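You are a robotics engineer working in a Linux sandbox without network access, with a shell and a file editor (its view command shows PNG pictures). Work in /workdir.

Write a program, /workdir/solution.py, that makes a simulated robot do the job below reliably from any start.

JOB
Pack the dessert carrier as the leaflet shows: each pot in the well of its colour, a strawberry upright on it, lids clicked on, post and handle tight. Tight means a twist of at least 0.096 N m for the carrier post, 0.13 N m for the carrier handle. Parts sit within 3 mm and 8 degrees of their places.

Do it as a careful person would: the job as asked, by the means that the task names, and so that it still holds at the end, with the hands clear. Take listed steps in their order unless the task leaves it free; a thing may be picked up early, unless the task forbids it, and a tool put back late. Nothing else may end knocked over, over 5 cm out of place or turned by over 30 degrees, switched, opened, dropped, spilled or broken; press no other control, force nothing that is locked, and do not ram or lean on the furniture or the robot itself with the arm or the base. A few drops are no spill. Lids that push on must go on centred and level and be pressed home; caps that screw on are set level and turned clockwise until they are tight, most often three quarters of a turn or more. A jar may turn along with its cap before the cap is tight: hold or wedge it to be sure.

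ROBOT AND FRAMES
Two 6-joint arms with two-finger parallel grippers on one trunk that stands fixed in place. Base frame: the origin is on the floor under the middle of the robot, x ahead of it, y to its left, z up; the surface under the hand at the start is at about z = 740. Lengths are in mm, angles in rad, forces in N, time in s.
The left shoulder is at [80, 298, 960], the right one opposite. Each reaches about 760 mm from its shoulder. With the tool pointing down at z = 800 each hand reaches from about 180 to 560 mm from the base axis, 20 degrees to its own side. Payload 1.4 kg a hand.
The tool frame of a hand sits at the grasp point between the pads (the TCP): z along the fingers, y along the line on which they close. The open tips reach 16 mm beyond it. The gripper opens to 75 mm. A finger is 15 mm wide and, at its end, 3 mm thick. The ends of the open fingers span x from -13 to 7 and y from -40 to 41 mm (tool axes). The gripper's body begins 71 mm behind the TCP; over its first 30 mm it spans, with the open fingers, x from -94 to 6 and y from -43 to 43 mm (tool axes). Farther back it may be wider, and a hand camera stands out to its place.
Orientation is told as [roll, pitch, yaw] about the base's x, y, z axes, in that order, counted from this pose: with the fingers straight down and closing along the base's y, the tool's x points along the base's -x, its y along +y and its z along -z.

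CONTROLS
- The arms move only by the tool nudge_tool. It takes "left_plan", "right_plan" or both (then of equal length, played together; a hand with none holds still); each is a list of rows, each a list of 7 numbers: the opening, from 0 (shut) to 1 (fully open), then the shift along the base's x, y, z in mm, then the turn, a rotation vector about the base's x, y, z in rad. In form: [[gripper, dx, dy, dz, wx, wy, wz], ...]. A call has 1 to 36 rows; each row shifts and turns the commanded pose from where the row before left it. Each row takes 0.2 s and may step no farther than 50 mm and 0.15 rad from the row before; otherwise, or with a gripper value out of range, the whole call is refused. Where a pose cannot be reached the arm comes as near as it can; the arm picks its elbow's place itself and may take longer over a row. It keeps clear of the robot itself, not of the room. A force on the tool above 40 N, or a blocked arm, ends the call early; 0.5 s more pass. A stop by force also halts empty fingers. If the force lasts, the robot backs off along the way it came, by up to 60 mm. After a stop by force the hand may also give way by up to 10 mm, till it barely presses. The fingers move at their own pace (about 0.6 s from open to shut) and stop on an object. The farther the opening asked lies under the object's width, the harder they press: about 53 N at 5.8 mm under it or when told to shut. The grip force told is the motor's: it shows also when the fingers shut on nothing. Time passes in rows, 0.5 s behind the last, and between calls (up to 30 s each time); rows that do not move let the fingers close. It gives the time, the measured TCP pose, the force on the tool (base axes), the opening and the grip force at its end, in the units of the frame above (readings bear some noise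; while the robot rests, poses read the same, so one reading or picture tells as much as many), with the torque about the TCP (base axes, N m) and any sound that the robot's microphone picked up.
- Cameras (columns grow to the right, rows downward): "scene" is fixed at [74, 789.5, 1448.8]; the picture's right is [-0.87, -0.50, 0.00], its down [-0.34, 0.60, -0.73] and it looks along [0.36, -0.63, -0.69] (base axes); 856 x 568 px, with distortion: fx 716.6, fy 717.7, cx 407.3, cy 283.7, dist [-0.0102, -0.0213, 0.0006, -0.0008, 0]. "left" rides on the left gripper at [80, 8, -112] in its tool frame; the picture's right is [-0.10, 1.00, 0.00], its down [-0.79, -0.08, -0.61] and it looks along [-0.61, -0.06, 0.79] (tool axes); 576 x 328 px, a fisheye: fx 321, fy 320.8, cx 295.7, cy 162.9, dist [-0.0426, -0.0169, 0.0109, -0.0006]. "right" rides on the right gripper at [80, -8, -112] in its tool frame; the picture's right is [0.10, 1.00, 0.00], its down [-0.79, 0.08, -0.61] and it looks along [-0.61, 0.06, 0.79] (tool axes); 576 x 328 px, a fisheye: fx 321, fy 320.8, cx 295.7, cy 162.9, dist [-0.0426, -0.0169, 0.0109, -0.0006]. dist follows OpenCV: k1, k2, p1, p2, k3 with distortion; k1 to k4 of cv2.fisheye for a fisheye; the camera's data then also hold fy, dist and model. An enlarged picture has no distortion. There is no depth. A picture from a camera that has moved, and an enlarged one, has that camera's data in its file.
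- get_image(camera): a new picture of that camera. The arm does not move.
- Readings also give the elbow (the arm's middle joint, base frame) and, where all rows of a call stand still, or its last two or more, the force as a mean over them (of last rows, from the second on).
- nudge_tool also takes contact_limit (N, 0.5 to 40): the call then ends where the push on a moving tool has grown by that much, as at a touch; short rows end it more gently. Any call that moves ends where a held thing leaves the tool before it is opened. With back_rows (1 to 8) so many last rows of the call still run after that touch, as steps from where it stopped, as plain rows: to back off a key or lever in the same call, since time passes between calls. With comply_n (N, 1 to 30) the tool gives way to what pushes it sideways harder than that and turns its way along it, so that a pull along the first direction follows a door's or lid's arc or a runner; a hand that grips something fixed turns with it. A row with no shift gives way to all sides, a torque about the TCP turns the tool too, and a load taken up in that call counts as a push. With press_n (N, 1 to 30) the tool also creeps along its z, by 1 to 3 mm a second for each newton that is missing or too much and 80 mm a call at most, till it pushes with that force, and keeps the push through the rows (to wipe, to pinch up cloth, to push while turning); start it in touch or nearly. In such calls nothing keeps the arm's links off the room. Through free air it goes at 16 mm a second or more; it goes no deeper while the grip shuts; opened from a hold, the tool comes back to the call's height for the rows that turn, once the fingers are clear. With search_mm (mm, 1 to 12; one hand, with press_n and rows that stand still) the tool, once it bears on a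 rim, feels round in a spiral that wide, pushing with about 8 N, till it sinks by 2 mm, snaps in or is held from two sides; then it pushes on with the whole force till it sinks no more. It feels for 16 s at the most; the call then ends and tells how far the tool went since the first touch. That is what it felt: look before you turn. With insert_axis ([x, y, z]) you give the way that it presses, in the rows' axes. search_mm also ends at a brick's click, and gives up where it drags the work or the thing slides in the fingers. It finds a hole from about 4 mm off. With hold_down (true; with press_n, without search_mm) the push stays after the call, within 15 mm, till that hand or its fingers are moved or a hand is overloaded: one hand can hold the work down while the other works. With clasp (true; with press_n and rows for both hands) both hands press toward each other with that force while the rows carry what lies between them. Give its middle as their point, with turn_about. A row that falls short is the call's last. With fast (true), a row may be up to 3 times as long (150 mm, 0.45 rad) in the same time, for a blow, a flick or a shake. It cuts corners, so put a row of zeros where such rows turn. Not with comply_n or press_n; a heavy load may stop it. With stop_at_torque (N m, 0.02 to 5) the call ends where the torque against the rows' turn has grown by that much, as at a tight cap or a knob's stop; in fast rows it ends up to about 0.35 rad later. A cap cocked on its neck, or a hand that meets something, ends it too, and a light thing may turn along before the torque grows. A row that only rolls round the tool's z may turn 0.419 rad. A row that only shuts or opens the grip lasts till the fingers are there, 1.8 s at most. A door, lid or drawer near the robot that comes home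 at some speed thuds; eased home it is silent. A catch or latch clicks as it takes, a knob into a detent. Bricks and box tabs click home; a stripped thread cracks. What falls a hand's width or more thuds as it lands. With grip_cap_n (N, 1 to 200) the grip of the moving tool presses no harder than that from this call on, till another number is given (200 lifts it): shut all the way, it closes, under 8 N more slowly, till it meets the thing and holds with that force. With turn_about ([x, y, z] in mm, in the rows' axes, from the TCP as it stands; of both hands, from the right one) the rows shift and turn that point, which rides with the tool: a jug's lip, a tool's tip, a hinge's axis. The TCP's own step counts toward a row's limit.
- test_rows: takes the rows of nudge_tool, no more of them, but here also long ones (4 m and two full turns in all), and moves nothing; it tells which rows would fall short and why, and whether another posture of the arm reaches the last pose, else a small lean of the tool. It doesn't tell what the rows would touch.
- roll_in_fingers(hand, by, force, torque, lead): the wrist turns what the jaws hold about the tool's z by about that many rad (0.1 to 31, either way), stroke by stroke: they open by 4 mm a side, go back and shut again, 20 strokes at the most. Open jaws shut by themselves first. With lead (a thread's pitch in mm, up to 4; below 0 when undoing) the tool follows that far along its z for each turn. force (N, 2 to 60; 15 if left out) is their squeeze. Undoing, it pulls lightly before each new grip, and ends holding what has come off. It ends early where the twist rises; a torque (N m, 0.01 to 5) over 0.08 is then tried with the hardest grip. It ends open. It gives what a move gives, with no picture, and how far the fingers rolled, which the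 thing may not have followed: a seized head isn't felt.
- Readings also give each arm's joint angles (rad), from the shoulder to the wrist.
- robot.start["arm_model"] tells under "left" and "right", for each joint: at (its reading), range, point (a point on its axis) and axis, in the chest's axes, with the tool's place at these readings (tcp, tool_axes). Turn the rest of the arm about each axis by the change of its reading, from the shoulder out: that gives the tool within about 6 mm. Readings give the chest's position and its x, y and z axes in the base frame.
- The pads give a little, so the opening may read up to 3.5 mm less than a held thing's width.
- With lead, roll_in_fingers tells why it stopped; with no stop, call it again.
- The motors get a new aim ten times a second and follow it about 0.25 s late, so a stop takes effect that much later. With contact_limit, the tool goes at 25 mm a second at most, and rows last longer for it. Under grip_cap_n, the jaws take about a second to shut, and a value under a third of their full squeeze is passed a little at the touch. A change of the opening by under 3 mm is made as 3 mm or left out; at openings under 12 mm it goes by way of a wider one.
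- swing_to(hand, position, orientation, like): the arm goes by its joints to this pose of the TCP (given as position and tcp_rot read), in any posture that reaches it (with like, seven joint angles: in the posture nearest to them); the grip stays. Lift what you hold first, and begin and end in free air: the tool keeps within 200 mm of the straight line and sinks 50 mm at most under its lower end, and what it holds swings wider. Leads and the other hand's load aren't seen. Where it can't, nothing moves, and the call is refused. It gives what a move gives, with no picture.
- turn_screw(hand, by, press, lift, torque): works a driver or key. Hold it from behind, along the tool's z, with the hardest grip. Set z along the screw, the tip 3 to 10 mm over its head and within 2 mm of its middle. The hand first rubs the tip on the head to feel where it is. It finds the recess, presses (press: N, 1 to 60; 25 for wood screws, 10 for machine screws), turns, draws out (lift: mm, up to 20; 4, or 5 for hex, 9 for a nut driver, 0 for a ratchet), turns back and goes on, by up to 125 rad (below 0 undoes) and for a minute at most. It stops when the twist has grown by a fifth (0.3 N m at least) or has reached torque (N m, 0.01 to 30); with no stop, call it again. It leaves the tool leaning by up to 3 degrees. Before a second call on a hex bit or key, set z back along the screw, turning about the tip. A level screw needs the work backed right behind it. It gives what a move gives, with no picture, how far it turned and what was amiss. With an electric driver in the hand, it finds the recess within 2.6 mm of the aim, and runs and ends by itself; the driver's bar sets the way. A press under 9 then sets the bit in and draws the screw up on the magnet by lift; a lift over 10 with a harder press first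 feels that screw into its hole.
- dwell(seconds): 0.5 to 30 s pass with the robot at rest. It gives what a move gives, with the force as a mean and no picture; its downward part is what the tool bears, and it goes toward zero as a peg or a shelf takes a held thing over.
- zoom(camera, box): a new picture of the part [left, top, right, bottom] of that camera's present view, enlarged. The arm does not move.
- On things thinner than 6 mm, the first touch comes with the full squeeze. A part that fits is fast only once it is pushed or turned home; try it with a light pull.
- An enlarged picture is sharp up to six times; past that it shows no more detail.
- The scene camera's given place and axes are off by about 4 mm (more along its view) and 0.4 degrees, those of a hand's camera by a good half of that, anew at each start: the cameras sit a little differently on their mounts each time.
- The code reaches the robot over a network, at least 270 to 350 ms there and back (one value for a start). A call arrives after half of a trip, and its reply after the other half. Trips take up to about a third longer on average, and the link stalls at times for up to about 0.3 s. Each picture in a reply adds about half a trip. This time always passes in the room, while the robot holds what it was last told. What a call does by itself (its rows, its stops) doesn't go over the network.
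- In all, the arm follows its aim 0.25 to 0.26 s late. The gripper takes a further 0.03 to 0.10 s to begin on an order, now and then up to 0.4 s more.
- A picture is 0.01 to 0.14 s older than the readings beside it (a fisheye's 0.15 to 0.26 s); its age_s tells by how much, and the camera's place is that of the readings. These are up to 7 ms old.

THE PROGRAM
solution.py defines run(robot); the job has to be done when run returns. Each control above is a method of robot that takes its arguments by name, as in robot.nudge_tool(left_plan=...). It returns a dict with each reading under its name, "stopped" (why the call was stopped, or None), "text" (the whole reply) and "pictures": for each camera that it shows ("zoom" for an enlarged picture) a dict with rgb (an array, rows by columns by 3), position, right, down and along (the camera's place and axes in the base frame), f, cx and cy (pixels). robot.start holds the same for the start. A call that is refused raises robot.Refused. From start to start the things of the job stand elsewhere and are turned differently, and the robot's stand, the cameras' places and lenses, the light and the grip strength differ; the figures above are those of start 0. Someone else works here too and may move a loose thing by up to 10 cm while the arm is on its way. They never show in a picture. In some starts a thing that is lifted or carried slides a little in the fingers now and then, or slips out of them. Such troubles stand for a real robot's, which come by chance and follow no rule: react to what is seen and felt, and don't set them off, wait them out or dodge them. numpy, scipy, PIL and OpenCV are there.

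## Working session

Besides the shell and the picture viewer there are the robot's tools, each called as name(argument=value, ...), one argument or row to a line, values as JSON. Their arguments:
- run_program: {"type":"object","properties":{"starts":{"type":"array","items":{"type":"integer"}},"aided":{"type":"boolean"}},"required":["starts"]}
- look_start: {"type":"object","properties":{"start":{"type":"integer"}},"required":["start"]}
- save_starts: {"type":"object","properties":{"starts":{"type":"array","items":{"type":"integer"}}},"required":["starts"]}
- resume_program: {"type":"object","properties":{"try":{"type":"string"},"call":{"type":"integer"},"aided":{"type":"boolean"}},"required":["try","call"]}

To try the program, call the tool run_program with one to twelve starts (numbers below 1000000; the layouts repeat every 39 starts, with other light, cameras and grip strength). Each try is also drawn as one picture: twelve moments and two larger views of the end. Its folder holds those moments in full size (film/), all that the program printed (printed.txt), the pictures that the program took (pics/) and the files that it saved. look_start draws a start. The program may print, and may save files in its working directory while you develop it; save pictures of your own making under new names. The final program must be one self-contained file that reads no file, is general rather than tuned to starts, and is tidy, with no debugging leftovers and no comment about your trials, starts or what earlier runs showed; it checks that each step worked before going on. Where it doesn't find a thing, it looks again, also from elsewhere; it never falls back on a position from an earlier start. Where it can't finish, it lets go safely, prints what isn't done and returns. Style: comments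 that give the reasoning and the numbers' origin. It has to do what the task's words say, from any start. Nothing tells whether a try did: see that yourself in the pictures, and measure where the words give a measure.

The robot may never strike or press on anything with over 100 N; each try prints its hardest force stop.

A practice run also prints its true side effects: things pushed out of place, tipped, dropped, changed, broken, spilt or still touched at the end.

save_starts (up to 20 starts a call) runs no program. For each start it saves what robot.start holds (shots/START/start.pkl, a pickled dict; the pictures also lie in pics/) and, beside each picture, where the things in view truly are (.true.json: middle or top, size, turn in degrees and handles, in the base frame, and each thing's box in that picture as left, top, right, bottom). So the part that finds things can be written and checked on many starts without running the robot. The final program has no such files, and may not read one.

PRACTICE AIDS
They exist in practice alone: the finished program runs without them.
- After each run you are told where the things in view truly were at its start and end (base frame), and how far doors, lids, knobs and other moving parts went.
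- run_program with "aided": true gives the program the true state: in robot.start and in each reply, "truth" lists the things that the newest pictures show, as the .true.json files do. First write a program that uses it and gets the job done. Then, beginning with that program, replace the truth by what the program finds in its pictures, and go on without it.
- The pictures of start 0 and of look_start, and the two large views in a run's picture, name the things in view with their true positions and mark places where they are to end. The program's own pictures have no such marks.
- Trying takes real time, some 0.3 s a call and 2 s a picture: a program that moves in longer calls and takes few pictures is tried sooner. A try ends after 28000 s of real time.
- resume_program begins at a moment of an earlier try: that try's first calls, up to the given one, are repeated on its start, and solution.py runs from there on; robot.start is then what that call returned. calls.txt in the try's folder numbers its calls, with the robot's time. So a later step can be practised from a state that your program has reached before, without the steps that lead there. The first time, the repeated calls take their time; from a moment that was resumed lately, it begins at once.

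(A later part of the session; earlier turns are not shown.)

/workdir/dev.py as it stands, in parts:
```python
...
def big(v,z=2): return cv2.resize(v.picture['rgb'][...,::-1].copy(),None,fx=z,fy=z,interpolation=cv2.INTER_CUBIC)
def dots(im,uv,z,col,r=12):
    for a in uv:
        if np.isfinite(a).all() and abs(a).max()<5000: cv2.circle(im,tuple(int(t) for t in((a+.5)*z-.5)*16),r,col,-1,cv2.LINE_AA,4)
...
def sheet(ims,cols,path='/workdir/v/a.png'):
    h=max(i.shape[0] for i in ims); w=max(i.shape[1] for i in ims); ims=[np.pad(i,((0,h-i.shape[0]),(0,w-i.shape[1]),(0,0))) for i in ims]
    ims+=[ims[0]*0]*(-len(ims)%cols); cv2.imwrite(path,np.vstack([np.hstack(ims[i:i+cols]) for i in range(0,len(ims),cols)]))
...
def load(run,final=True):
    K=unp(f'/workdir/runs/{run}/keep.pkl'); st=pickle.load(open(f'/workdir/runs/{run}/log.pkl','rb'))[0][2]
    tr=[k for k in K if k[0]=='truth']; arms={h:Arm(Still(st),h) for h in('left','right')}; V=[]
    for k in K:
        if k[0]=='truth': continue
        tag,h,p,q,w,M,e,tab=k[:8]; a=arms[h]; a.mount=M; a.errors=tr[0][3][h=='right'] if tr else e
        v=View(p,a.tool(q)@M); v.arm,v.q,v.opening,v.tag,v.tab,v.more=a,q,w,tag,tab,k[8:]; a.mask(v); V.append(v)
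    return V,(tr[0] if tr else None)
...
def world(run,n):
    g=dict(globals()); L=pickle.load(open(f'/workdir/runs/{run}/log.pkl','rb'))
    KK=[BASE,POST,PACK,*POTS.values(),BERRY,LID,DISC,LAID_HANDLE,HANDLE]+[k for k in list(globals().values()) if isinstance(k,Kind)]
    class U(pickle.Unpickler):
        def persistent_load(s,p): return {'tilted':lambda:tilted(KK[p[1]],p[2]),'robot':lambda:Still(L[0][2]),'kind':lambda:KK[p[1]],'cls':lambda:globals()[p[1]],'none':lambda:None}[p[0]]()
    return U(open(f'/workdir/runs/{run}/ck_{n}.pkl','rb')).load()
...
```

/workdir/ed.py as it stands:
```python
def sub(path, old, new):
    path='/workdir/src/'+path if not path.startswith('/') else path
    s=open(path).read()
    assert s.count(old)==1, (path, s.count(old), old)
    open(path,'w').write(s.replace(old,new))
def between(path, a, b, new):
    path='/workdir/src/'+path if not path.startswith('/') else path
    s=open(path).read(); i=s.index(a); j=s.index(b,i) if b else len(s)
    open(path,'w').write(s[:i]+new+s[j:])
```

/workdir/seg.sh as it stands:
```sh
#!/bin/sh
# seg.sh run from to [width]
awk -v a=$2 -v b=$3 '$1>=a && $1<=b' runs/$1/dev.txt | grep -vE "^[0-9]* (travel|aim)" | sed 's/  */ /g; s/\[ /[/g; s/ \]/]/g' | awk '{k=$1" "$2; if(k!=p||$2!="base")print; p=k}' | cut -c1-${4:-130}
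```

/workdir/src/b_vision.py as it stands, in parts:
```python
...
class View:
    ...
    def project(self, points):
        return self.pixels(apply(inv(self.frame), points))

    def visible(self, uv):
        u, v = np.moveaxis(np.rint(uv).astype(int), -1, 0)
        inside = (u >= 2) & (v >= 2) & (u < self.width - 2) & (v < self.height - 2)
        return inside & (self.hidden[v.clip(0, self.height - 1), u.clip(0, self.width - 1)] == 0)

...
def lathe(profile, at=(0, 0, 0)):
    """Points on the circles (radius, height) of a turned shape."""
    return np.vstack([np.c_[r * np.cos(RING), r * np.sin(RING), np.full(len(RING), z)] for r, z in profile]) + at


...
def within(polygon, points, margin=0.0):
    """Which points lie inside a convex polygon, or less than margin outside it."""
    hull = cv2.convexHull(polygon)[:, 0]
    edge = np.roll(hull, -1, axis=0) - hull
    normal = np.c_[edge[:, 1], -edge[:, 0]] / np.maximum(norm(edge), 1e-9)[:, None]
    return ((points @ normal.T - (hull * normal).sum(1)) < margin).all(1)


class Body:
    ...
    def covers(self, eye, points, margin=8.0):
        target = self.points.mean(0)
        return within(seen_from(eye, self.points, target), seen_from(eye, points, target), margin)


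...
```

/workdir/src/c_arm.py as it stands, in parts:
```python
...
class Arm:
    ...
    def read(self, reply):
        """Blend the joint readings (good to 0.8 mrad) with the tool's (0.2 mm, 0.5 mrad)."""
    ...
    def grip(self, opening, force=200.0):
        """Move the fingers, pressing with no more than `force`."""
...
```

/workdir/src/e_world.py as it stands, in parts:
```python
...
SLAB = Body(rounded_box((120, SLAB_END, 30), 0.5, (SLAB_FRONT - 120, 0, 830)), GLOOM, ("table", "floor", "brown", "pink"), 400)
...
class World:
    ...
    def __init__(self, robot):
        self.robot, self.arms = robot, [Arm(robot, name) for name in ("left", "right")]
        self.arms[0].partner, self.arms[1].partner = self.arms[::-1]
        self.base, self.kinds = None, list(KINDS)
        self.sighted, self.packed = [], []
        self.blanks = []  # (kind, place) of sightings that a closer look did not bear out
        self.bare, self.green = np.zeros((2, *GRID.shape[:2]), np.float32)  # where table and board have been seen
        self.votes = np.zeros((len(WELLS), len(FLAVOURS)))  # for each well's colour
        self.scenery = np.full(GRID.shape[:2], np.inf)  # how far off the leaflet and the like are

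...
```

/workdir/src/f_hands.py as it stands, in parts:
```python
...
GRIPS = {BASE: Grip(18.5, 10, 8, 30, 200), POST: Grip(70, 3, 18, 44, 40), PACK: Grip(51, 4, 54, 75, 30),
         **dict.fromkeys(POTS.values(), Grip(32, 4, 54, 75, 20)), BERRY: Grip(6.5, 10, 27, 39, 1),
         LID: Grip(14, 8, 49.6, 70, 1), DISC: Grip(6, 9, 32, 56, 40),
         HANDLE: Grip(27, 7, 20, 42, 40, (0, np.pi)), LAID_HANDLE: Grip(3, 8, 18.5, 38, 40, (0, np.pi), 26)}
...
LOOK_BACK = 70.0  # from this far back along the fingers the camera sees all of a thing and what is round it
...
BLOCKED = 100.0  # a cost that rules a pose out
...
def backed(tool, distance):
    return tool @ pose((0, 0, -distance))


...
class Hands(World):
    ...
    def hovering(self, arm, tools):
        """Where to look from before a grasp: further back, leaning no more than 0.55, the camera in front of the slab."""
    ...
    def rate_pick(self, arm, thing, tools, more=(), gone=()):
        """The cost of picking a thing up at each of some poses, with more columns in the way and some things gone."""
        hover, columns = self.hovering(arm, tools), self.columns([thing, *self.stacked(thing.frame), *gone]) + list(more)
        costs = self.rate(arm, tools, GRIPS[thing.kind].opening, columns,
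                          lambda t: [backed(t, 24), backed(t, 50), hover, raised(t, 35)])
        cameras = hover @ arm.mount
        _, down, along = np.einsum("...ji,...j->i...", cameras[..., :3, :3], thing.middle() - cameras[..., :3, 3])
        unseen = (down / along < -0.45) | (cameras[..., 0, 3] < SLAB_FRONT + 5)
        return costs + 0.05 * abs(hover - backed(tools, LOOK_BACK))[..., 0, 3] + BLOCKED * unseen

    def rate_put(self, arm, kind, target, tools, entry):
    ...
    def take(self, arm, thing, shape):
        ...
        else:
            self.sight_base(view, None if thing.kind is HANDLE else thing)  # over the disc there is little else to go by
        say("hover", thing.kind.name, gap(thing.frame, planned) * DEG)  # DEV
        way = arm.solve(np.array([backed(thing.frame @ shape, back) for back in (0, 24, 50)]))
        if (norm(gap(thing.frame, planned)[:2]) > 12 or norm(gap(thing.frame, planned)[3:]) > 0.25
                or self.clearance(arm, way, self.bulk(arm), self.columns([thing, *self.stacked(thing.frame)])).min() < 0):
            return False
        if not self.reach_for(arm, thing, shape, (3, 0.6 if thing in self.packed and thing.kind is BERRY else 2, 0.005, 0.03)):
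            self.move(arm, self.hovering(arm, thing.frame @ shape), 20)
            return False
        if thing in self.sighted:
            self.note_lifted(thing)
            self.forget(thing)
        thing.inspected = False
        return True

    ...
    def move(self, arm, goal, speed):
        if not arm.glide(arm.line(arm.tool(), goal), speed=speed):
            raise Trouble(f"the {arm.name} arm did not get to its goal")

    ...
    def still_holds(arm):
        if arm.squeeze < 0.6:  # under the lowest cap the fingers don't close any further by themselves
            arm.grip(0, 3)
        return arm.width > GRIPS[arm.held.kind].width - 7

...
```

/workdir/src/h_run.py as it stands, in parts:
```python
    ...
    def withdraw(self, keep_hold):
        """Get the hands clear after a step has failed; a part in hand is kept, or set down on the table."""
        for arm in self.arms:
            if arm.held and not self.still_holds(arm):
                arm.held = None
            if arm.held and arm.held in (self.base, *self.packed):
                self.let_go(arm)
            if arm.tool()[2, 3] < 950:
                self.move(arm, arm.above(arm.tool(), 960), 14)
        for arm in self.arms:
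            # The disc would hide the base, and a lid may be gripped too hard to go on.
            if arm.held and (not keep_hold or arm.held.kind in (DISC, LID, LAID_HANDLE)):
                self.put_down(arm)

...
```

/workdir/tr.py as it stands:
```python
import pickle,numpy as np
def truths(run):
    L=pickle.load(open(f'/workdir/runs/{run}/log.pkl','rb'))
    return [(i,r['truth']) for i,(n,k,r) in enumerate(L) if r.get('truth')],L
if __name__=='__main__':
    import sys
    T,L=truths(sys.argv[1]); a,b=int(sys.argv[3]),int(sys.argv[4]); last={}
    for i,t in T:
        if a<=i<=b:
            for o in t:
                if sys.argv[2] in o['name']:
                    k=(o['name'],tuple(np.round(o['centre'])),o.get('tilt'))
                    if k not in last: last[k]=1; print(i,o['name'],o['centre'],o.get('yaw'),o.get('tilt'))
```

View /workdir/runs/039_start292/film.png

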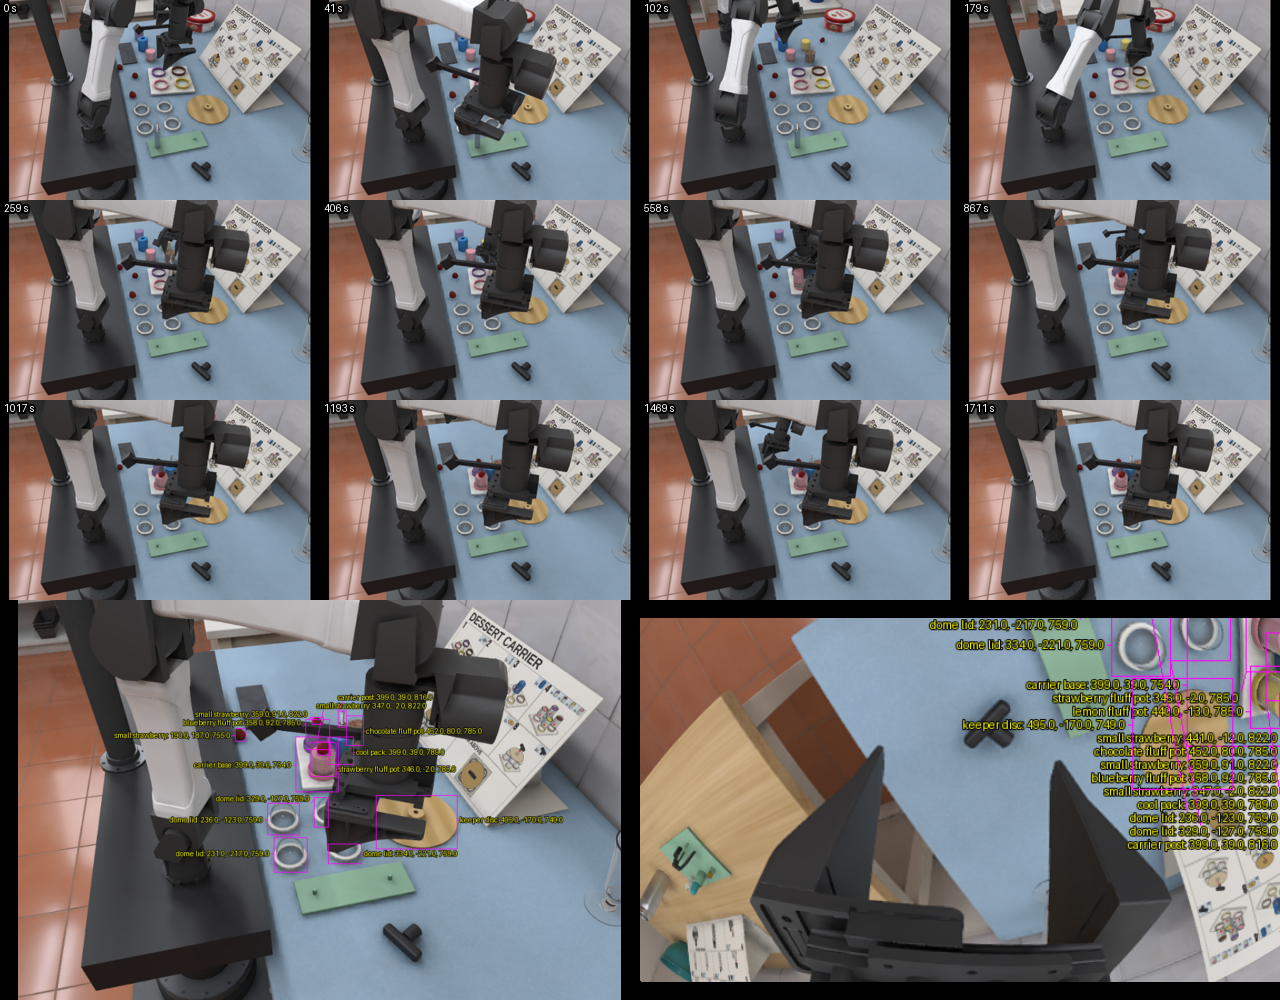

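```bash
cd /workdir && sed -n 110,200p src/b_vision.py; cat > t_g2.py <<'EOF'
exec(open('dev.py').read())
run='039_start292'
V,tr=load(run); W=world(run,399)
S=[v for v in V if 'near straw' in v.tag][3:4]+[v for v in V if 'hover straw' in v.tag][-1:]
ims=[]
for v in S:
    eye=v.frame[:3,3]; rim=np.array([182.3,189.3,740])+lathe([(14,0)])
    print(v.tag,eye,SLAB.covers(eye,rim).mean(),v.project(np.array([182.3,189.3,755])), v.visible(v.project(rim)).mean())
    im=big(v,1.5); dots(im,v.project(rim),1.5,(0,255,0)); ims.append(im)
sheet(ims,2)
EOF
python3 t_g2.py
```

```text
RING = np.linspace(0, 2 * np.pi, 72, endpoint=False)


def lathe(profile, at=(0, 0, 0)):
    """Points on the circles (radius, height) of a turned shape."""
    return np.vstack([np.c_[r * np.cos(RING), r * np.sin(RING), np.full(len(RING), z)] for r, z in profile]) + at


def rounded_box(half, radius, at):
    arc = np.linspace(0, np.pi / 2, 4)
    corner = np.array([[np.cos(a) * np.cos(b), np.cos(a) * np.sin(b), np.sin(a)] for a in arc for b in arc])
    corner = corner * radius + np.array(half) - radius
    return np.vstack([corner * sign for sign in itertools.product((1, -1), repeat=3)]) + at


def seen_from(eye, points, target):
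    """Pinhole picture of points from eye, looking at target; its axes are right-handed like a camera's."""
    along = (target - eye) / norm(target - eye)
    right = np.cross([0.31, 0.9, 0.13], along)
    right /= norm(right)
    rays = points - eye
    flat = np.c_[rays @ right, rays @ np.cross(along, right)]
    return (1000 * flat / np.maximum(rays @ along, 1)[:, None]).astype(np.float32)


def within(polygon, points, margin=0.0):
    """Which points lie inside a convex polygon, or less than margin outside it."""
    hull = cv2.convexHull(polygon)[:, 0]
    edge = np.roll(hull, -1, axis=0) - hull
    normal = np.c_[edge[:, 1], -edge[:, 0]] / np.maximum(norm(edge), 1e-9)[:, None]
    return ((points @ normal.T - (hull * normal).sum(1)) < margin).all(1)


class Body:
    """A convex piece of a thing; its silhouette has the colours `inside` on one side, `outside` on the other.

    Where it is `faint`, a mere step in shade counts as an edge too, if less. With no colours
    given, it is a mirror that looks darker than what lies behind it, or has another hue.
    """

    def __init__(self, points, inside=None, outside=None, count=60, faint=False):
        self.points, self.inside, self.outside, self.count, self.faint = points, inside, outside, count, faint

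    def outline(self, eye):
        """Points on the silhouette and directions along it (clockwise in the picture)."""
        flat = seen_from(eye, self.points, self.points.mean(0))
        first = cv2.convexHull(flat, returnPoints=False)[:, 0]
        second = np.roll(first, -1)
        length = norm(flat[second] - flat[first])
        ends = np.cumsum(length)
        marks = (np.arange(self.count) + 0.5) * ends[-1] / self.count
        k = np.searchsorted(ends, marks)
        step = self.points[second[k]] - self.points[first[k]]
        return self.points[second[k]] - step * ((ends[k] - marks) / length[k])[:, None], step

    def covers(self, eye, points, margin=8.0):
        target = self.points.mean(0)
        return within(seen_from(eye, self.points, target), seen_from(eye, points, target), margin)


class Hole(Body):
    """What shows through a stack of circles; `inside` is the colour seen through them."""

    def outline(self, eye):
        circles = self.points.reshape(-1, len(RING), 3)
        flat = seen_from(eye, self.points, self.points.mean(0)).reshape(len(circles), -1, 2)
        points, steps = [], []
        for k, circle in enumerate(circles):
            keep = np.arange(len(RING)) % max(1, len(RING) // self.count) == 0
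            for other in set(range(len(circles))) - {k}:
                keep &= within(flat[other], flat[k])
            turn = np.sign(cv2.contourArea(flat[k], oriented=True))
            points.append(circle[keep])
            steps.append(turn * (np.roll(circle, -1, axis=0) - np.roll(circle, 1, axis=0))[keep])
        return np.vstack(points), np.vstack(steps)


class Rim(Body):
    """The near third of a circular edge round the z axis, which shows inside a thing's silhouette."""

    def outline(self, eye):
        points, steps = super().outline(eye)
        near = points[:, :2] @ eye[:2] > 0.5 * norm(eye[:2]) * norm(points[:, :2])
        return points[near], steps[near]


def find_edges(view, uv, normal, body, reach):
    """Along each outward normal: the offset of the step between the body's colours, and how clear it is."""
    pace = 0.5 if reach < 10 else 1.0
    side = int(round(2.0 / pace))
    offsets = np.arange(-reach - 3, reach + 3 + pace / 2, pace)
407 near strawberry [131.55 194.88 912.37] 0.0 [296.6  108.49] 1.0
819 hover strawberry [172.18 195.95 963.65] 0.0 [295.66  78.73] 1.0
```

View /workdir/v/a.png

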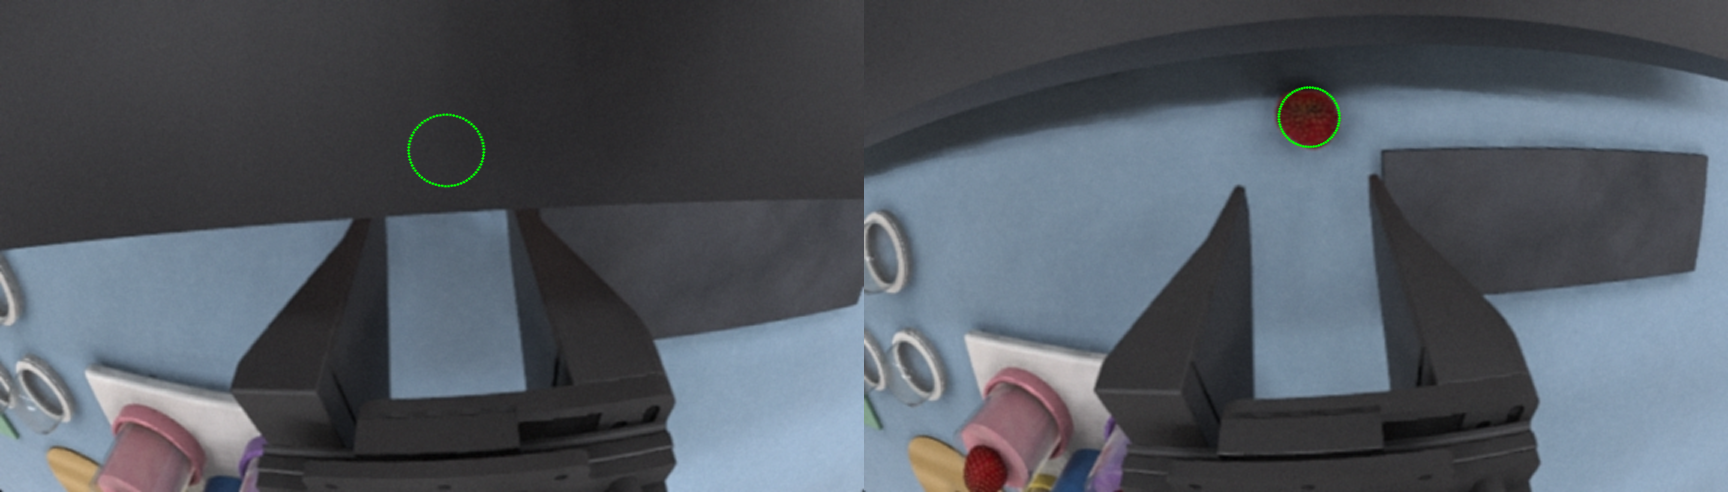

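```bash
cd /workdir && grep -n "covers" src/*.py; sed -n 228,288p src/b_vision.py; ./seg.sh 039_start300 120 330 190 | head -60
```

```text
src/b_vision.py:165:    def covers(self, eye, points, margin=8.0):
src/b_vision.py:274:                        keep &= ~screen.covers(eye, points)
src/e_world.py:267:                and not any(body.covers(eye, rim).any() for body in self.screens(view, middle, thing.kind.radius, [thing]))
src/f_hands.py:29:# Where to try next when a part does not go into its hole: each try covers about 1.3 mm round itself.
src/f_hands.py:446:        hidden = eye[0] < SLAB_FRONT and SLAB.covers(eye, rim).any()
    return found, clear * view.visible(uv + normal * found[:, None])


class Fit:
    """Moves a model until its outlines lie on the pictures' edges.

    place(x) lists (view, the thing's pose in the camera's frame, bodies, screens); screens are
    bodies in the thing's frame that hide what lies behind them. x stays near zero within `spread`.
    """

    def __init__(self, place, spread, reaches=(10, 5, 3, 2)):
        self.place, self.x, spread = place, np.zeros(len(spread)), np.array(spread, float)
        self.support, self.count, self.score, self.cover = 0.0, 0, -np.inf, np.diag(spread ** 2)
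        for reach in reaches:
            self.measure(reach)
            if sum(len(seen[1]) for seen in self.seen) < 6:
                return
            clear = np.concatenate([seen[4] for seen in self.seen])
            for scale in (reach / 2, reach / 4, max(0.5, reach / 6)):
                miss = self.misses(self.x)
                slopes = np.stack([(self.misses(self.x + 1e-3 * d) - miss) * 1e3 for d in np.diag(spread)], 1)
                # Neighbouring edge points err alike, so each counts as if it were good to 1.5 px only.
                weight = clear / (1 + (miss / scale) ** 2) ** 2 / 1.5 ** 2
                normal = slopes.T * weight @ slopes + np.eye(len(spread))
                self.x -= spread * np.linalg.solve(normal, slopes.T @ (weight * miss) + self.x / spread)
        self.cover = np.linalg.inv(normal) * np.outer(spread, spread)
        miss = self.misses(self.x)
        self.count = int((abs(miss) < 1.3).sum())
        self.support = self.count / max(self.expected, 1)
        # For weighing rival fits: close edges count for it, missing ones and a far stray from the start against it.
        self.score = np.exp(-miss ** 2 / 2).sum() - 0.3 * self.expected - 0.3 * ((self.x / spread) ** 2).sum()

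    def measure(self, reach):
        self.seen, self.expected = [], 0
        for index, (view, frame, bodies, screens) in enumerate(self.place(self.x)):
            eye = inv(frame)[:3, 3]
            for body in bodies:
                points, steps = body.outline(eye)
                if not len(points):
                    continue
                uv = view.pixels(apply(frame, points))
                along = view.pixels(apply(frame, points + 0.01 * steps / norm(steps)[:, None])) - uv
                normal = along[:, ::-1] * [1, -1] / np.maximum(norm(along), 1e-9)[:, None]
                keep = view.visible(uv)
                for screen in screens:
                    if screen is not body:
                        keep &= ~screen.covers(eye, points)
                self.expected += keep.sum()
                if keep.any():
                    points, uv, normal = points[keep], uv[keep], normal[keep]
                    found, clear = find_edges(view, uv, normal, body, reach)
                    good = clear > 0.25
                    self.seen.append((index, points[good], (uv + normal * found[:, None])[good], normal[good],
                                      clear[good]))

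    def misses(self, x):
        placed = self.place(x)
        return np.concatenate([((placed[i][0].pixels(apply(placed[i][1], points)) - uv) * normal).sum(1)
                               for i, points, uv, normal, _ in self.seen])


120 grip base 7.0 53.0 -1.0 [-1.11 -0.41 -0.5 0.14 0.19 -0.13]
121 carried True [-1.96 0.24 -0.39 0.28 0.49 0.05] [0.11 0.27 5.06] 6.9
125 base 0.87 264 [1.02 -1.1 0.57 0.04 -0.01 -0.02] [0.3 0.25 0.34 0.2 0.19 0.16]
125 CKPT bring the base within reach None
125 CKPT clear the ground round the base None
125 plan post [412.85 -344.44 748.1] 0.9 1 0.13 0
128 hover post [0.79 -0.7 0.01 0.6 -0.31 -0.]
130 near 0.75 58 [0.68 0.4 0.41 0.03 0.05 0.]
134 grip post 16.8 36.5 0.6 [0.25 0.49 0.22 -0.06 0.26 0.21]
135 STOPPED nudge_tool stopped in row 6 (right hand): the held thing left the tool; the commanded pose is now the measured one
137 TROUBLE the right arm did not get to its goal
168 base 0.0 0 [0. 0. 0. 0. 0. 0.] [4. 4. 3. 0.46 0.46 1.72]
197 stray post 0.53 [780. -188. 757.]
197 stray post 0.36 [700. 156. 820.]
197 stray post 0.27 [776. 160. 757.]
197 stray post 0.15 [756. -80. 757.]
199 SOUND thud, thud
204 stray post 0.35 [780. -184. 757.]
204 stray post 0.15 [752. 68. 757.]
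204 stray post 0.09 [752. -68. 757.]
204 anyway post [780. -184. 757.] (np.float64(0.71), 173, array([-0.06, 1. , 0.08]), array([770.16, -181.81, 740.]), np.float64(88.0), np.int64(-99))
210 stray post 0.21 [784. -208. 757.]
210 stray post 0.1 [752. 68. 757.]
210 stray post 0.09 [756. -80. 757.]
210 anyway post [784. -208. 757.] (np.float64(0.59), 142, array([0.16, 0.98, -0.09]), array([771.82, -199.13, 740.]), np.float64(62.0), np.int64(-99))
216 stray post 0.14 [772. -156. 757.]
216 stray post 0.11 [748. 56. 757.]
216 stray post 0.09 [756. -80. 757.]
216 stray post 0.07 [784. -232. 757.]
216 anyway post [772. -156. 757.] (np.float64(0.68), 167, array([-0.02, 1. , 0.02]), array([770.31, -161.9 , 740.]), np.float64(82.0), np.int64(-99))
222 stray post 0.12 [784. -224. 757.]
222 stray post 0.09 [752. 68. 757.]
222 stray post 0.09 [756. -80. 757.]
222 anyway post [784. -224. 757.] (np.float64(0.51), 126, array([-0.13, 0.99, -0.]), array([775.45, -213.98, 740.]), np.float64(40.0), np.int64(-99))
228 stray post 0.09 [756. -80. 757.]
228 stray post 0.07 [744. -188. 757.]
228 stray post 0.06 [744. 48. 757.]
228 anyway post [744. -188. 757.] (np.float64(0.66), 160, array([-0.32, 0.94, 0.16]), array([750.25, -182.52, 746.34]), np.float64(72.0), np.int64(-99))
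234 stray post 0.09 [756. -80. 757.]
234 stray post 0.06 [744. 48. 757.]
234 stray post 0.06 [748. -208. 757.]
234 anyway post [756. -80. 757.] (np.float64(0.72), 179, array([0.22, -0.95, -0.2]), array([761.29, -78.21, 740.]), np.float64(87.0), np.int64(-99))
234 TROUBLE the fallen post could not be stood up
264 base 0.0 0 [0. 0. 0. 0. 0. 0.] [4. 4. 3. 0.46 0.46 1.72]
293 stray post 0.53 [780. -184. 757.]
293 stray post 0.35 [700. 156. 820.]
293 stray post 0.27 [776. 160. 757.]
293 stray post 0.14 [756. -80. 757.]
300 stray post 0.36 [780. -184. 757.]
300 stray post 0.12 [748. 56. 757.]
300 stray post 0.09 [756. -80. 757.]
300 anyway post [780. -184. 757.] (np.float64(0.76), 185, array([0.02, 1. , 0.04]), array([772.68, -181.95, 740.]), np.float64(90.0), np.int64(-99))
306 stray post 0.21 [784. -208. 757.]
306 stray post 0.09 [756. -80. 757.]
306 stray post 0.08 [748. 56. 757.]
306 anyway post [784. -208. 757.] (np.float64(0.61), 150, array([-0.09, 1. , 0.01]), array([774.72, -200.36, 740.]), np.float64(55.0), np.int64(-99))
312 stray post 0.15 [772. -156. 757.]
312 stray post 0.09 [756. -80. 757.]
312 stray post 0.07 [748. 56. 757.]
312 stray post 0.07 [784. -232. 757.]
```

```bash
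cd /workdir && python3 tr.py 039_start300 post 120 900 | tail -32; cat runs/039_start300/printed.txt | cut -c1-200
```

```text
120 carrier post [417.0, -343.0, 808.0] -105.0 0
133 carrier post [417.0, -344.0, 809.0] -105.0 0
135 carrier post [416.0, -344.0, 809.0] -104.0 0
138 carrier post [415.0, -344.0, 896.0] -104.0 1
139 carrier post [249.0, -399.0, 959.0] -132.0 8
140 carrier post [248.0, -399.0, 959.0] -132.0 8
148 carrier post [247.0, -399.0, 959.0] -132.0 8
155 carrier post [251.0, -290.0, 961.0] -178.0 8
157 carrier post [204.0, -430.0, 959.0] -147.0 8
159 carrier post [372.0, -428.0, 957.0] -126.0 4
161 carrier post [397.0, -245.0, 957.0] -95.0 4
162 carrier post [398.0, -245.0, 957.0] -95.0 4
163 carrier post [245.0, -290.0, 957.0] -101.0 8
165 carrier post [236.0, -137.0, 956.0] -61.0 8
167 carrier post [265.0, -246.0, 958.0] -24.0 8
169 carrier post [250.0, -291.0, 958.0] -179.0 7
171 carrier post [203.0, -430.0, 957.0] -147.0 8
173 carrier post [370.0, -428.0, 956.0] -127.0 4
175 carrier post [405.0, -246.0, 954.0] -95.0 5
177 carrier post [245.0, -291.0, 959.0] -102.0 8
179 carrier post [240.0, -134.0, 958.0] -61.0 8
181 carrier post [263.0, -247.0, 958.0] -24.0 8
182 carrier post [262.0, -247.0, 958.0] -24.0 8
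183 carrier post [248.0, -400.0, 958.0] -133.0 8
184 carrier post [248.0, -401.0, 958.0] -133.0 8
188 carrier post [249.0, -401.0, 958.0] -133.0 8
192 carrier post [249.0, -402.0, 959.0] -133.0 8
198 carrier post [250.0, -402.0, 959.0] -133.0 8
199 carrier post [243.0, -398.0, 60.0] -133.0 0
T 138 the right arm did not get to its goal
T 235 the fallen post could not be stood up
T 331 the fallen post could not be stood up
T 477 the fallen post could not be stood up
T 572 the fallen post could not be stood up
Stopped because the fallen post could not be stood up. Not done: put the post on; tighten the post; put the cool pack over the post; put the yellow pot in its well; put the pink pot in its well; put t
real 1333 cpu 282 calls 573 MB 425
```

```bash
cd /workdir && python3 - <<'EOF'
import pickle
L=pickle.load(open('runs/039_start300/log.pkl','rb'))
for i in range(133,140):
    n,k,r=L[i]; print(i,n,r.get('right_position'),r.get('right_width'),r.get('right_gripper_force'))
EOF
cat > /tmp/e.py <<'EOF'
exec(open('ed.py').read())
sub('b_vision.py','''        target = self.points.mean(0)
        return within(''','''        target = points.mean(0)
        return within(''')
sub('h_run.py','''            if arm.held and not self.still_holds(arm):
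                arm.held = None
''','''            if arm.held and not self.still_holds(arm):
                arm.grip(GRIPS[arm.held.kind].width + 9)  # the fingers may have shut on a thinner part of it
                arm.held = None
''')
sub('f_hands.py','''        return costs + 0.05 * abs(hover - backed(tools, LOOK_BACK))[..., 0, 3] + BLOCKED * unseen
''','''        for failed in self.failed:
            costs += 4 * (abs(tools - failed)[..., :3, :] < (0.3, 0.3, 0.3, 15)).all((-2, -1))
        return costs + 0.05 * abs(hover - backed(tools, LOOK_BACK))[..., 0, 3] + BLOCKED * unseen
''')
sub('f_hands.py','''            self.move(arm, self.hovering(arm, thing.frame @ shape), 20)
            return False
''','''            self.failed.append(thing.frame @ shape)
            self.move(arm, self.hovering(arm, thing.frame @ shape), 20)
            return False
''')
sub('e_world.py','''        self.blanks = []  # (kind, place) of sightings that a closer look did not bear out
''','''        self.blanks = []  # (kind, place) of sightings that a closer look did not bear out
        self.failed = []  # the tool's poses at grasps that came to nothing
''')
EOF
python3 /tmp/e.py; cat t_d5.py; python3 t_d5.py 039 v
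```

```text
133 nudge_tool [419.1, -343.3, 831.8] 16.8 36.2
134 nudge_tool [419.1, -343.3, 831.8] 16.8 36.5
135 nudge_tool [419.2, -343.6, 867.5] 6.7 33.7
136 swing_to [419.2, -343.3, 867.1] 6.4 48.3
137 swing_to [419.2, -343.3, 867.1] 6.4 49.1
138 nudge_tool [418.7, -343.2, 955.3] 6.4 48.5
139 nudge_tool [257.5, -402.6, 1017.7] 6.4 48.4
from tr import *
import re,sys,glob
from scipy.spatial.transform import Rotation as R
np.set_printoptions(linewidth=200,suppress=True,precision=1,sign=' ',floatmode='fixed')
def vec(l,k=0): return np.array(re.findall(r'\[([^\]]*)\]',l)[k].split(),float)
S=[]
for run in sorted(glob.glob(f'runs/{sys.argv[1]}_*')):
    run=run[5:]; T,L=truths(run); T=dict(T); lines=open(f'runs/{run}/dev.txt').read().split('\n'); n=0; cen=None
    for l in lines:
        w=l.split()
        if len(w)>1 and w[1]=='centre': cen=l; n+=1
        if len(w)>2 and w[1:3]==['grip','strawberry']: sq=w[4]; n=0
        if len(w)>2 and w[1]=='CHECK' and w[2]=='strawberry':
            i=int(w[0]); c=int(cen.split()[0]); h=[k[:-5] for k in L[i-1][1] if k.endswith('_plan')][0]; r=L[i-2][2]
            ax=R.from_euler('xyz',r[h+'_tcp_rot']).as_matrix()@np.diag([-1,1,-1]); x=ax[:2,0]/np.linalg.norm(ax[:2,0]); M=np.array([x,[x[1],-x[0]]]); tcp=np.array(r[h+'_position'])
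            def off(i):
                B=[o for o in T.get(i,[]) if 'small' in o['name'] and o['centre'][2]>812]; P=[o for o in T.get(i,[]) if 'pot' in o['name'] and o['centre'][2]>780]
                if not B or not P: return np.full(4,np.nan)
                b=min(B,key=lambda o:np.linalg.norm(o['centre']-tcp)); p=min(P,key=lambda o:np.linalg.norm(np.array(o['centre'])-b['centre'])); d=np.array(b['centre'])-p['centre']
                return np.r_[M@d[:2],d[2]-37,b['tilt']]
            a,b,e=off(c),off(i-2),off(i)
            S.append(np.r_[a,b,e,M@vec(cen)[:2],M@vec(l)[:2]])
            if len(sys.argv)>2: print(run[9:].ljust(3),i,h[0],'n',n,'lean %.2f'%np.arcsin(-ax[2,0]),'sq',sq,'cen',M@vec(cen)[:2],'z%.1f'%vec(cen,1)[2],'true',a,'open',b[:2],'end',e[:2],'chk',M@vec(l)[:2],'BAD'*int(np.linalg.norm(e[:2])>2.4))
S=np.array(S); print(len(S),'mean',np.nanmean(S,0),'\nsd',np.nanstd(S,0)); print('cen err',np.nanmean(S[:,12:14]-S[:,:2],0),np.nanstd(S[:,12:14]-S[:,:2],0),'chk err',np.nanmean(S[:,14:]-S[:,8:10],0),np.nanstd(S[:,14:]-S[:,8:10],0),'move',np.nanmean(S[:,8:10]-S[:,:2],0),np.nanstd(S[:,8:10]-S[:,:2],0))
281 340 r n 3 lean 0.10 sq 5.1 cen [ 0.5 -0.4] z-0.1 true [-1.0  0.2  0.0  0.0] open [-1.0  0.2] end [-1.0  0.2] chk [-0.6  0.1] 
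281 384 l n 2 lean 0.05 sq 2.4 cen [ 0.0  0.1] z-0.1 true [ 0.0  0.0  0.0  0.0] open [-0.1  1.0] end [-0.1  1.0] chk [-0.9  0.1] 
281 403 l n 1 lean 0.01 sq 5.1 cen [-0.1 -0.1] z0.2 true [-0.4 -0.9  0.0  0.0] open [-0.4 -0.9] end [-0.4 -0.9] chk [-0.3 -0.9] 
281 432 l n 1 lean 0.30 sq 3.4 cen [-0.7  0.8] z0.4 true [-2.1  0.8  0.0  0.0] open [-2.1  0.8] end [-2.1  0.8] chk [-1.6 -0.1] 
283 389 l n 2 lean 0.05 sq 1.9 cen [ 0.6 -0.1] z-0.4 true [-1.0 -0.1  0.0  0.0] open [-1.0 -0.1] end [-1.0 -0.1] chk [-0.1 -0.4] 
283 437 l n 4 lean 0.01 sq 4.7 cen [-0.3 -0.2] z-0.2 true [-0.9  0.4  0.0  0.0] open [-0.9  0.4] end [-0.9  0.4] chk [-0.8  0.0] 
283 473 l n 2 lean 0.07 sq 3.6 cen [ 0.3 -0.1] z-0.1 true [ 0.0  0.0  0.0  0.0] open [ 0.0  0.0] end [ 0.0  0.0] chk [-0.5  0.0] 
283 504 l n 2 lean -0.03 sq 2.6 cen [ 0.5  0.8] z-0.2 true [ 0.0  0.0  0.0  0.0] open [ 0.0  0.0] end [ 0.0  0.0] chk [-0.2  0.5] 
288 337 r n 1 lean 0.23 sq 4.3 cen [ 0.9  0.4] z-0.8 true [ 0.5  0.9  0.0  0.0] open [ 0.0  0.0] end [ 0.9 -0.5] chk [ 1.3  1.2] 
288 372 l n 1 lean 0.54 sq 1.9 cen [ 0.6 -0.1] z-2.8 true [ 2.9  1.2  0.0  0.0] open [ 2.2  0.5] end [ 4.2 -0.3] chk [ 1.8  2.4] BAD
288 445 r n 4 lean 0.15 sq 5.6 cen [-0.0  0.5] z-0.1 true [-1.3  1.8  0.0  1.0] open [-1.3  1.8] end [-1.3  1.8] chk [-1.1  0.1] 
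288 479 l n 2 lean 0.26 sq 4.0 cen [ 0.3  0.2] z-0.1 true [-0.7  0.8  0.0  0.0] open [-0.7  0.8] end [-0.7  0.8] chk [-0.4  0.0] 
288 551 r n 3 lean 0.09 sq 2.7 cen [ 0.1  0.6] z-0.1 true [-0.7  0.8  0.0  0.0] open [-0.7  0.8] end [-0.7  0.8] chk [-0.3  0.0] 
292 325 r n 1 lean 0.14 sq 4.1 cen [ 0.2 -1.0] z-1.6 true [-0.3 -1.4  0.0  0.0] open [-0.3 -1.4] end [-0.3 -1.4] chk [ 1.4 -0.2] 
292 370 l n 2 lean 0.24 sq 3.4 cen [ 0.7 -0.4] z-0.0 true [-0.9 -0.3  0.0  0.0] open [-0.9 -0.3] end [-0.9 -0.3] chk [ 0.2  0.4] 
292 399 l n 1 lean -0.19 sq 4.8 cen [ 0.8 -0.7] z-2.3 true [-0.4 -1.3  0.0  0.0] open [-0.4 -1.3] end [-0.4 -1.3] chk [ 0.3  0.1] 
293 356 l n 1 lean -0.00 sq 4.1 cen [ 0.4 -0.2] z-0.8 true [ 0.0  0.0  0.0  0.0] open [ 0.0  0.0] end [ 0.0  0.0] chk [ 0.4  0.1] 
293 393 l n 2 lean 0.14 sq 2.1 cen [-0.5 -0.1] z-1.1 true [-1.9 -0.6  0.0  0.0] open [-1.9 -0.6] end [-1.9 -0.6] chk [-0.3 -0.6] 
293 422 l n 2 lean 0.26 sq 5.3 cen [-0.8 -0.4] z-0.1 true [-1.0 -0.1  0.0  0.0] open [-1.0 -0.1] end [-1.0 -0.1] chk [ 0.0 -1.1] 
293 456 l n 2 lean 0.39 sq 2.1 cen [ 0.4  0.4] z0.1 true [-1.0 -0.1  0.0  1.0] open [-1.0 -0.1] end [-1.0 -0.1] chk [-0.7  0.4] 
294 354 l n 1 lean 0.26 sq 4.9 cen [ 0.0 -0.9] z-0.5 true [-1.0 -0.2  0.0  1.0] open [-1.0 -0.2] end [-1.0 -0.2] chk [ 0.2 -1.0] 
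294 386 l n 2 lean 0.10 sq 3.9 cen [-0.1  0.5] z-0.1 true [ 0.0  0.0  0.0  0.0] open [ 0.0  0.0] end [ 0.0  0.0] chk [ 0.3 -0.1] 
294 419 l n 1 lean 0.12 sq 3.7 cen [ 0.4 -0.3] z-1.4 true [-0.8  0.6  0.0  0.0] open [-0.8  0.6] end [-0.8  0.6] chk [ 0.4  0.1] 
294 448 l n 1 lean 0.41 sq 3.5 cen [ 0.1 -0.8] z-0.8 true [-1.1 -0.8  0.0  1.0] open [-1.1 -0.8] end [-1.1 -0.8] chk [ 0.2 -0.3] 
296 328 l n 2 lean -0.02 sq 4.5 cen [-0.8 -0.0] z-0.0 true [-0.7 -0.8  0.0  0.0] open [-0.7 -0.8] end [-0.7 -0.8] chk [-0.8  0.2] 
296 351 l n 1 lean -0.00 sq 3.7 cen [ 0.9 -0.5] z-0.9 true [ 0.0  0.0  0.0  1.0] open [ 0.0  0.0] end [ 0.0  0.0] chk [ 0.9  0.1] 
296 387 l n 3 lean -0.03 sq 4.1 cen [ 0.5  0.2] z-1.2 true [ 0.0  1.0  0.0  1.0] open [ 0.0  0.0] end [ 0.0  0.0] chk [ 0.4  0.0] 
296 441 l n 4 lean 0.54 sq 3.3 cen [-0.5  0.1] z0.2 true [-0.9  0.5  0.0  0.0] open [-1.4 -0.4] end [-1.4 -0.4] chk [-0.7 -0.1] 
297 345 l n 1 lean 0.00 sq 4.8 cen [-0.4  0.1] z-0.9 true [-0.5 -0.9  0.0  0.0] open [-0.5 -0.9] end [-0.5 -0.9] chk [-0.5 -0.0] 
297 380 l n 2 lean 0.12 sq 5.3 cen [ 0.4 -0.0] z-0.0 true [-0.6  0.8  0.0  0.0] open [-0.6  0.8] end [-0.6  0.8] chk [ 0.0  1.2] 
297 414 l n 2 lean 0.00 sq 2.1 cen [ 0.1 -0.2] z0.5 true [ 0.0  0.0  1.0  1.0] open [-1.4  0.4] end [-1.4  0.4] chk [-0.2  0.0] 
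297 458 l n 4 lean 0.55 sq 1.9 cen [ 1.7  0.3] z-1.2 true [ 2.2 -0.6  0.0  0.0] open [ 0.7 -0.7] end [ 0.7 -0.7] chk [ 0.9 -0.5] 
302 328 r n 1 lean 0.14 sq 5.7 cen [ 1.0 -0.3] z-1.8 true [ 0.9 -0.5  0.0  0.0] open [ 0.9 -0.5] end [ 0.9 -0.5] chk [ 1.1 -0.2] 
302 368 l n 2 lean 0.26 sq 2.4 cen [ 0.6 -0.1] z-0.2 true [-0.8  0.6  0.0  0.0] open [-0.8  0.6] end [-0.8  0.6] chk [ 0.8 -0.0] 
302 419 l n 2 lean 0.38 sq 5.5 cen [ 0.8  0.5] z-0.1 true [ 0.0  0.0  0.0  0.0] open [ 0.0  0.0] end [ 0.0  0.0] chk [ 0.7  0.0] 
302 475 l n 2 lean 0.39 sq 3.5 cen [-0.7  0.0] z-0.2 true [-1.2  0.7  0.0  0.0] open [-1.2  0.7] end [-1.2  0.7] chk [ 0.1  0.7] 
36 mean [-0.4  0.1  0.0  0.2 -0.5  0.0  0.0  0.0 -0.5 -0.0  0.0  0.0  0.2 -0.0  0.0  0.1] 
sd [ 0.9  0.7  0.2  0.4  0.8  0.7  0.0  0.0  1.0  0.7  0.0  0.0  0.6  0.4  0.7  0.6]
cen err [ 0.6 -0.1] [ 0.7  0.6] chk err [ 0.5  0.1] [ 0.8  0.8] move [-0.0 -0.1] [ 0.4  0.4]
```

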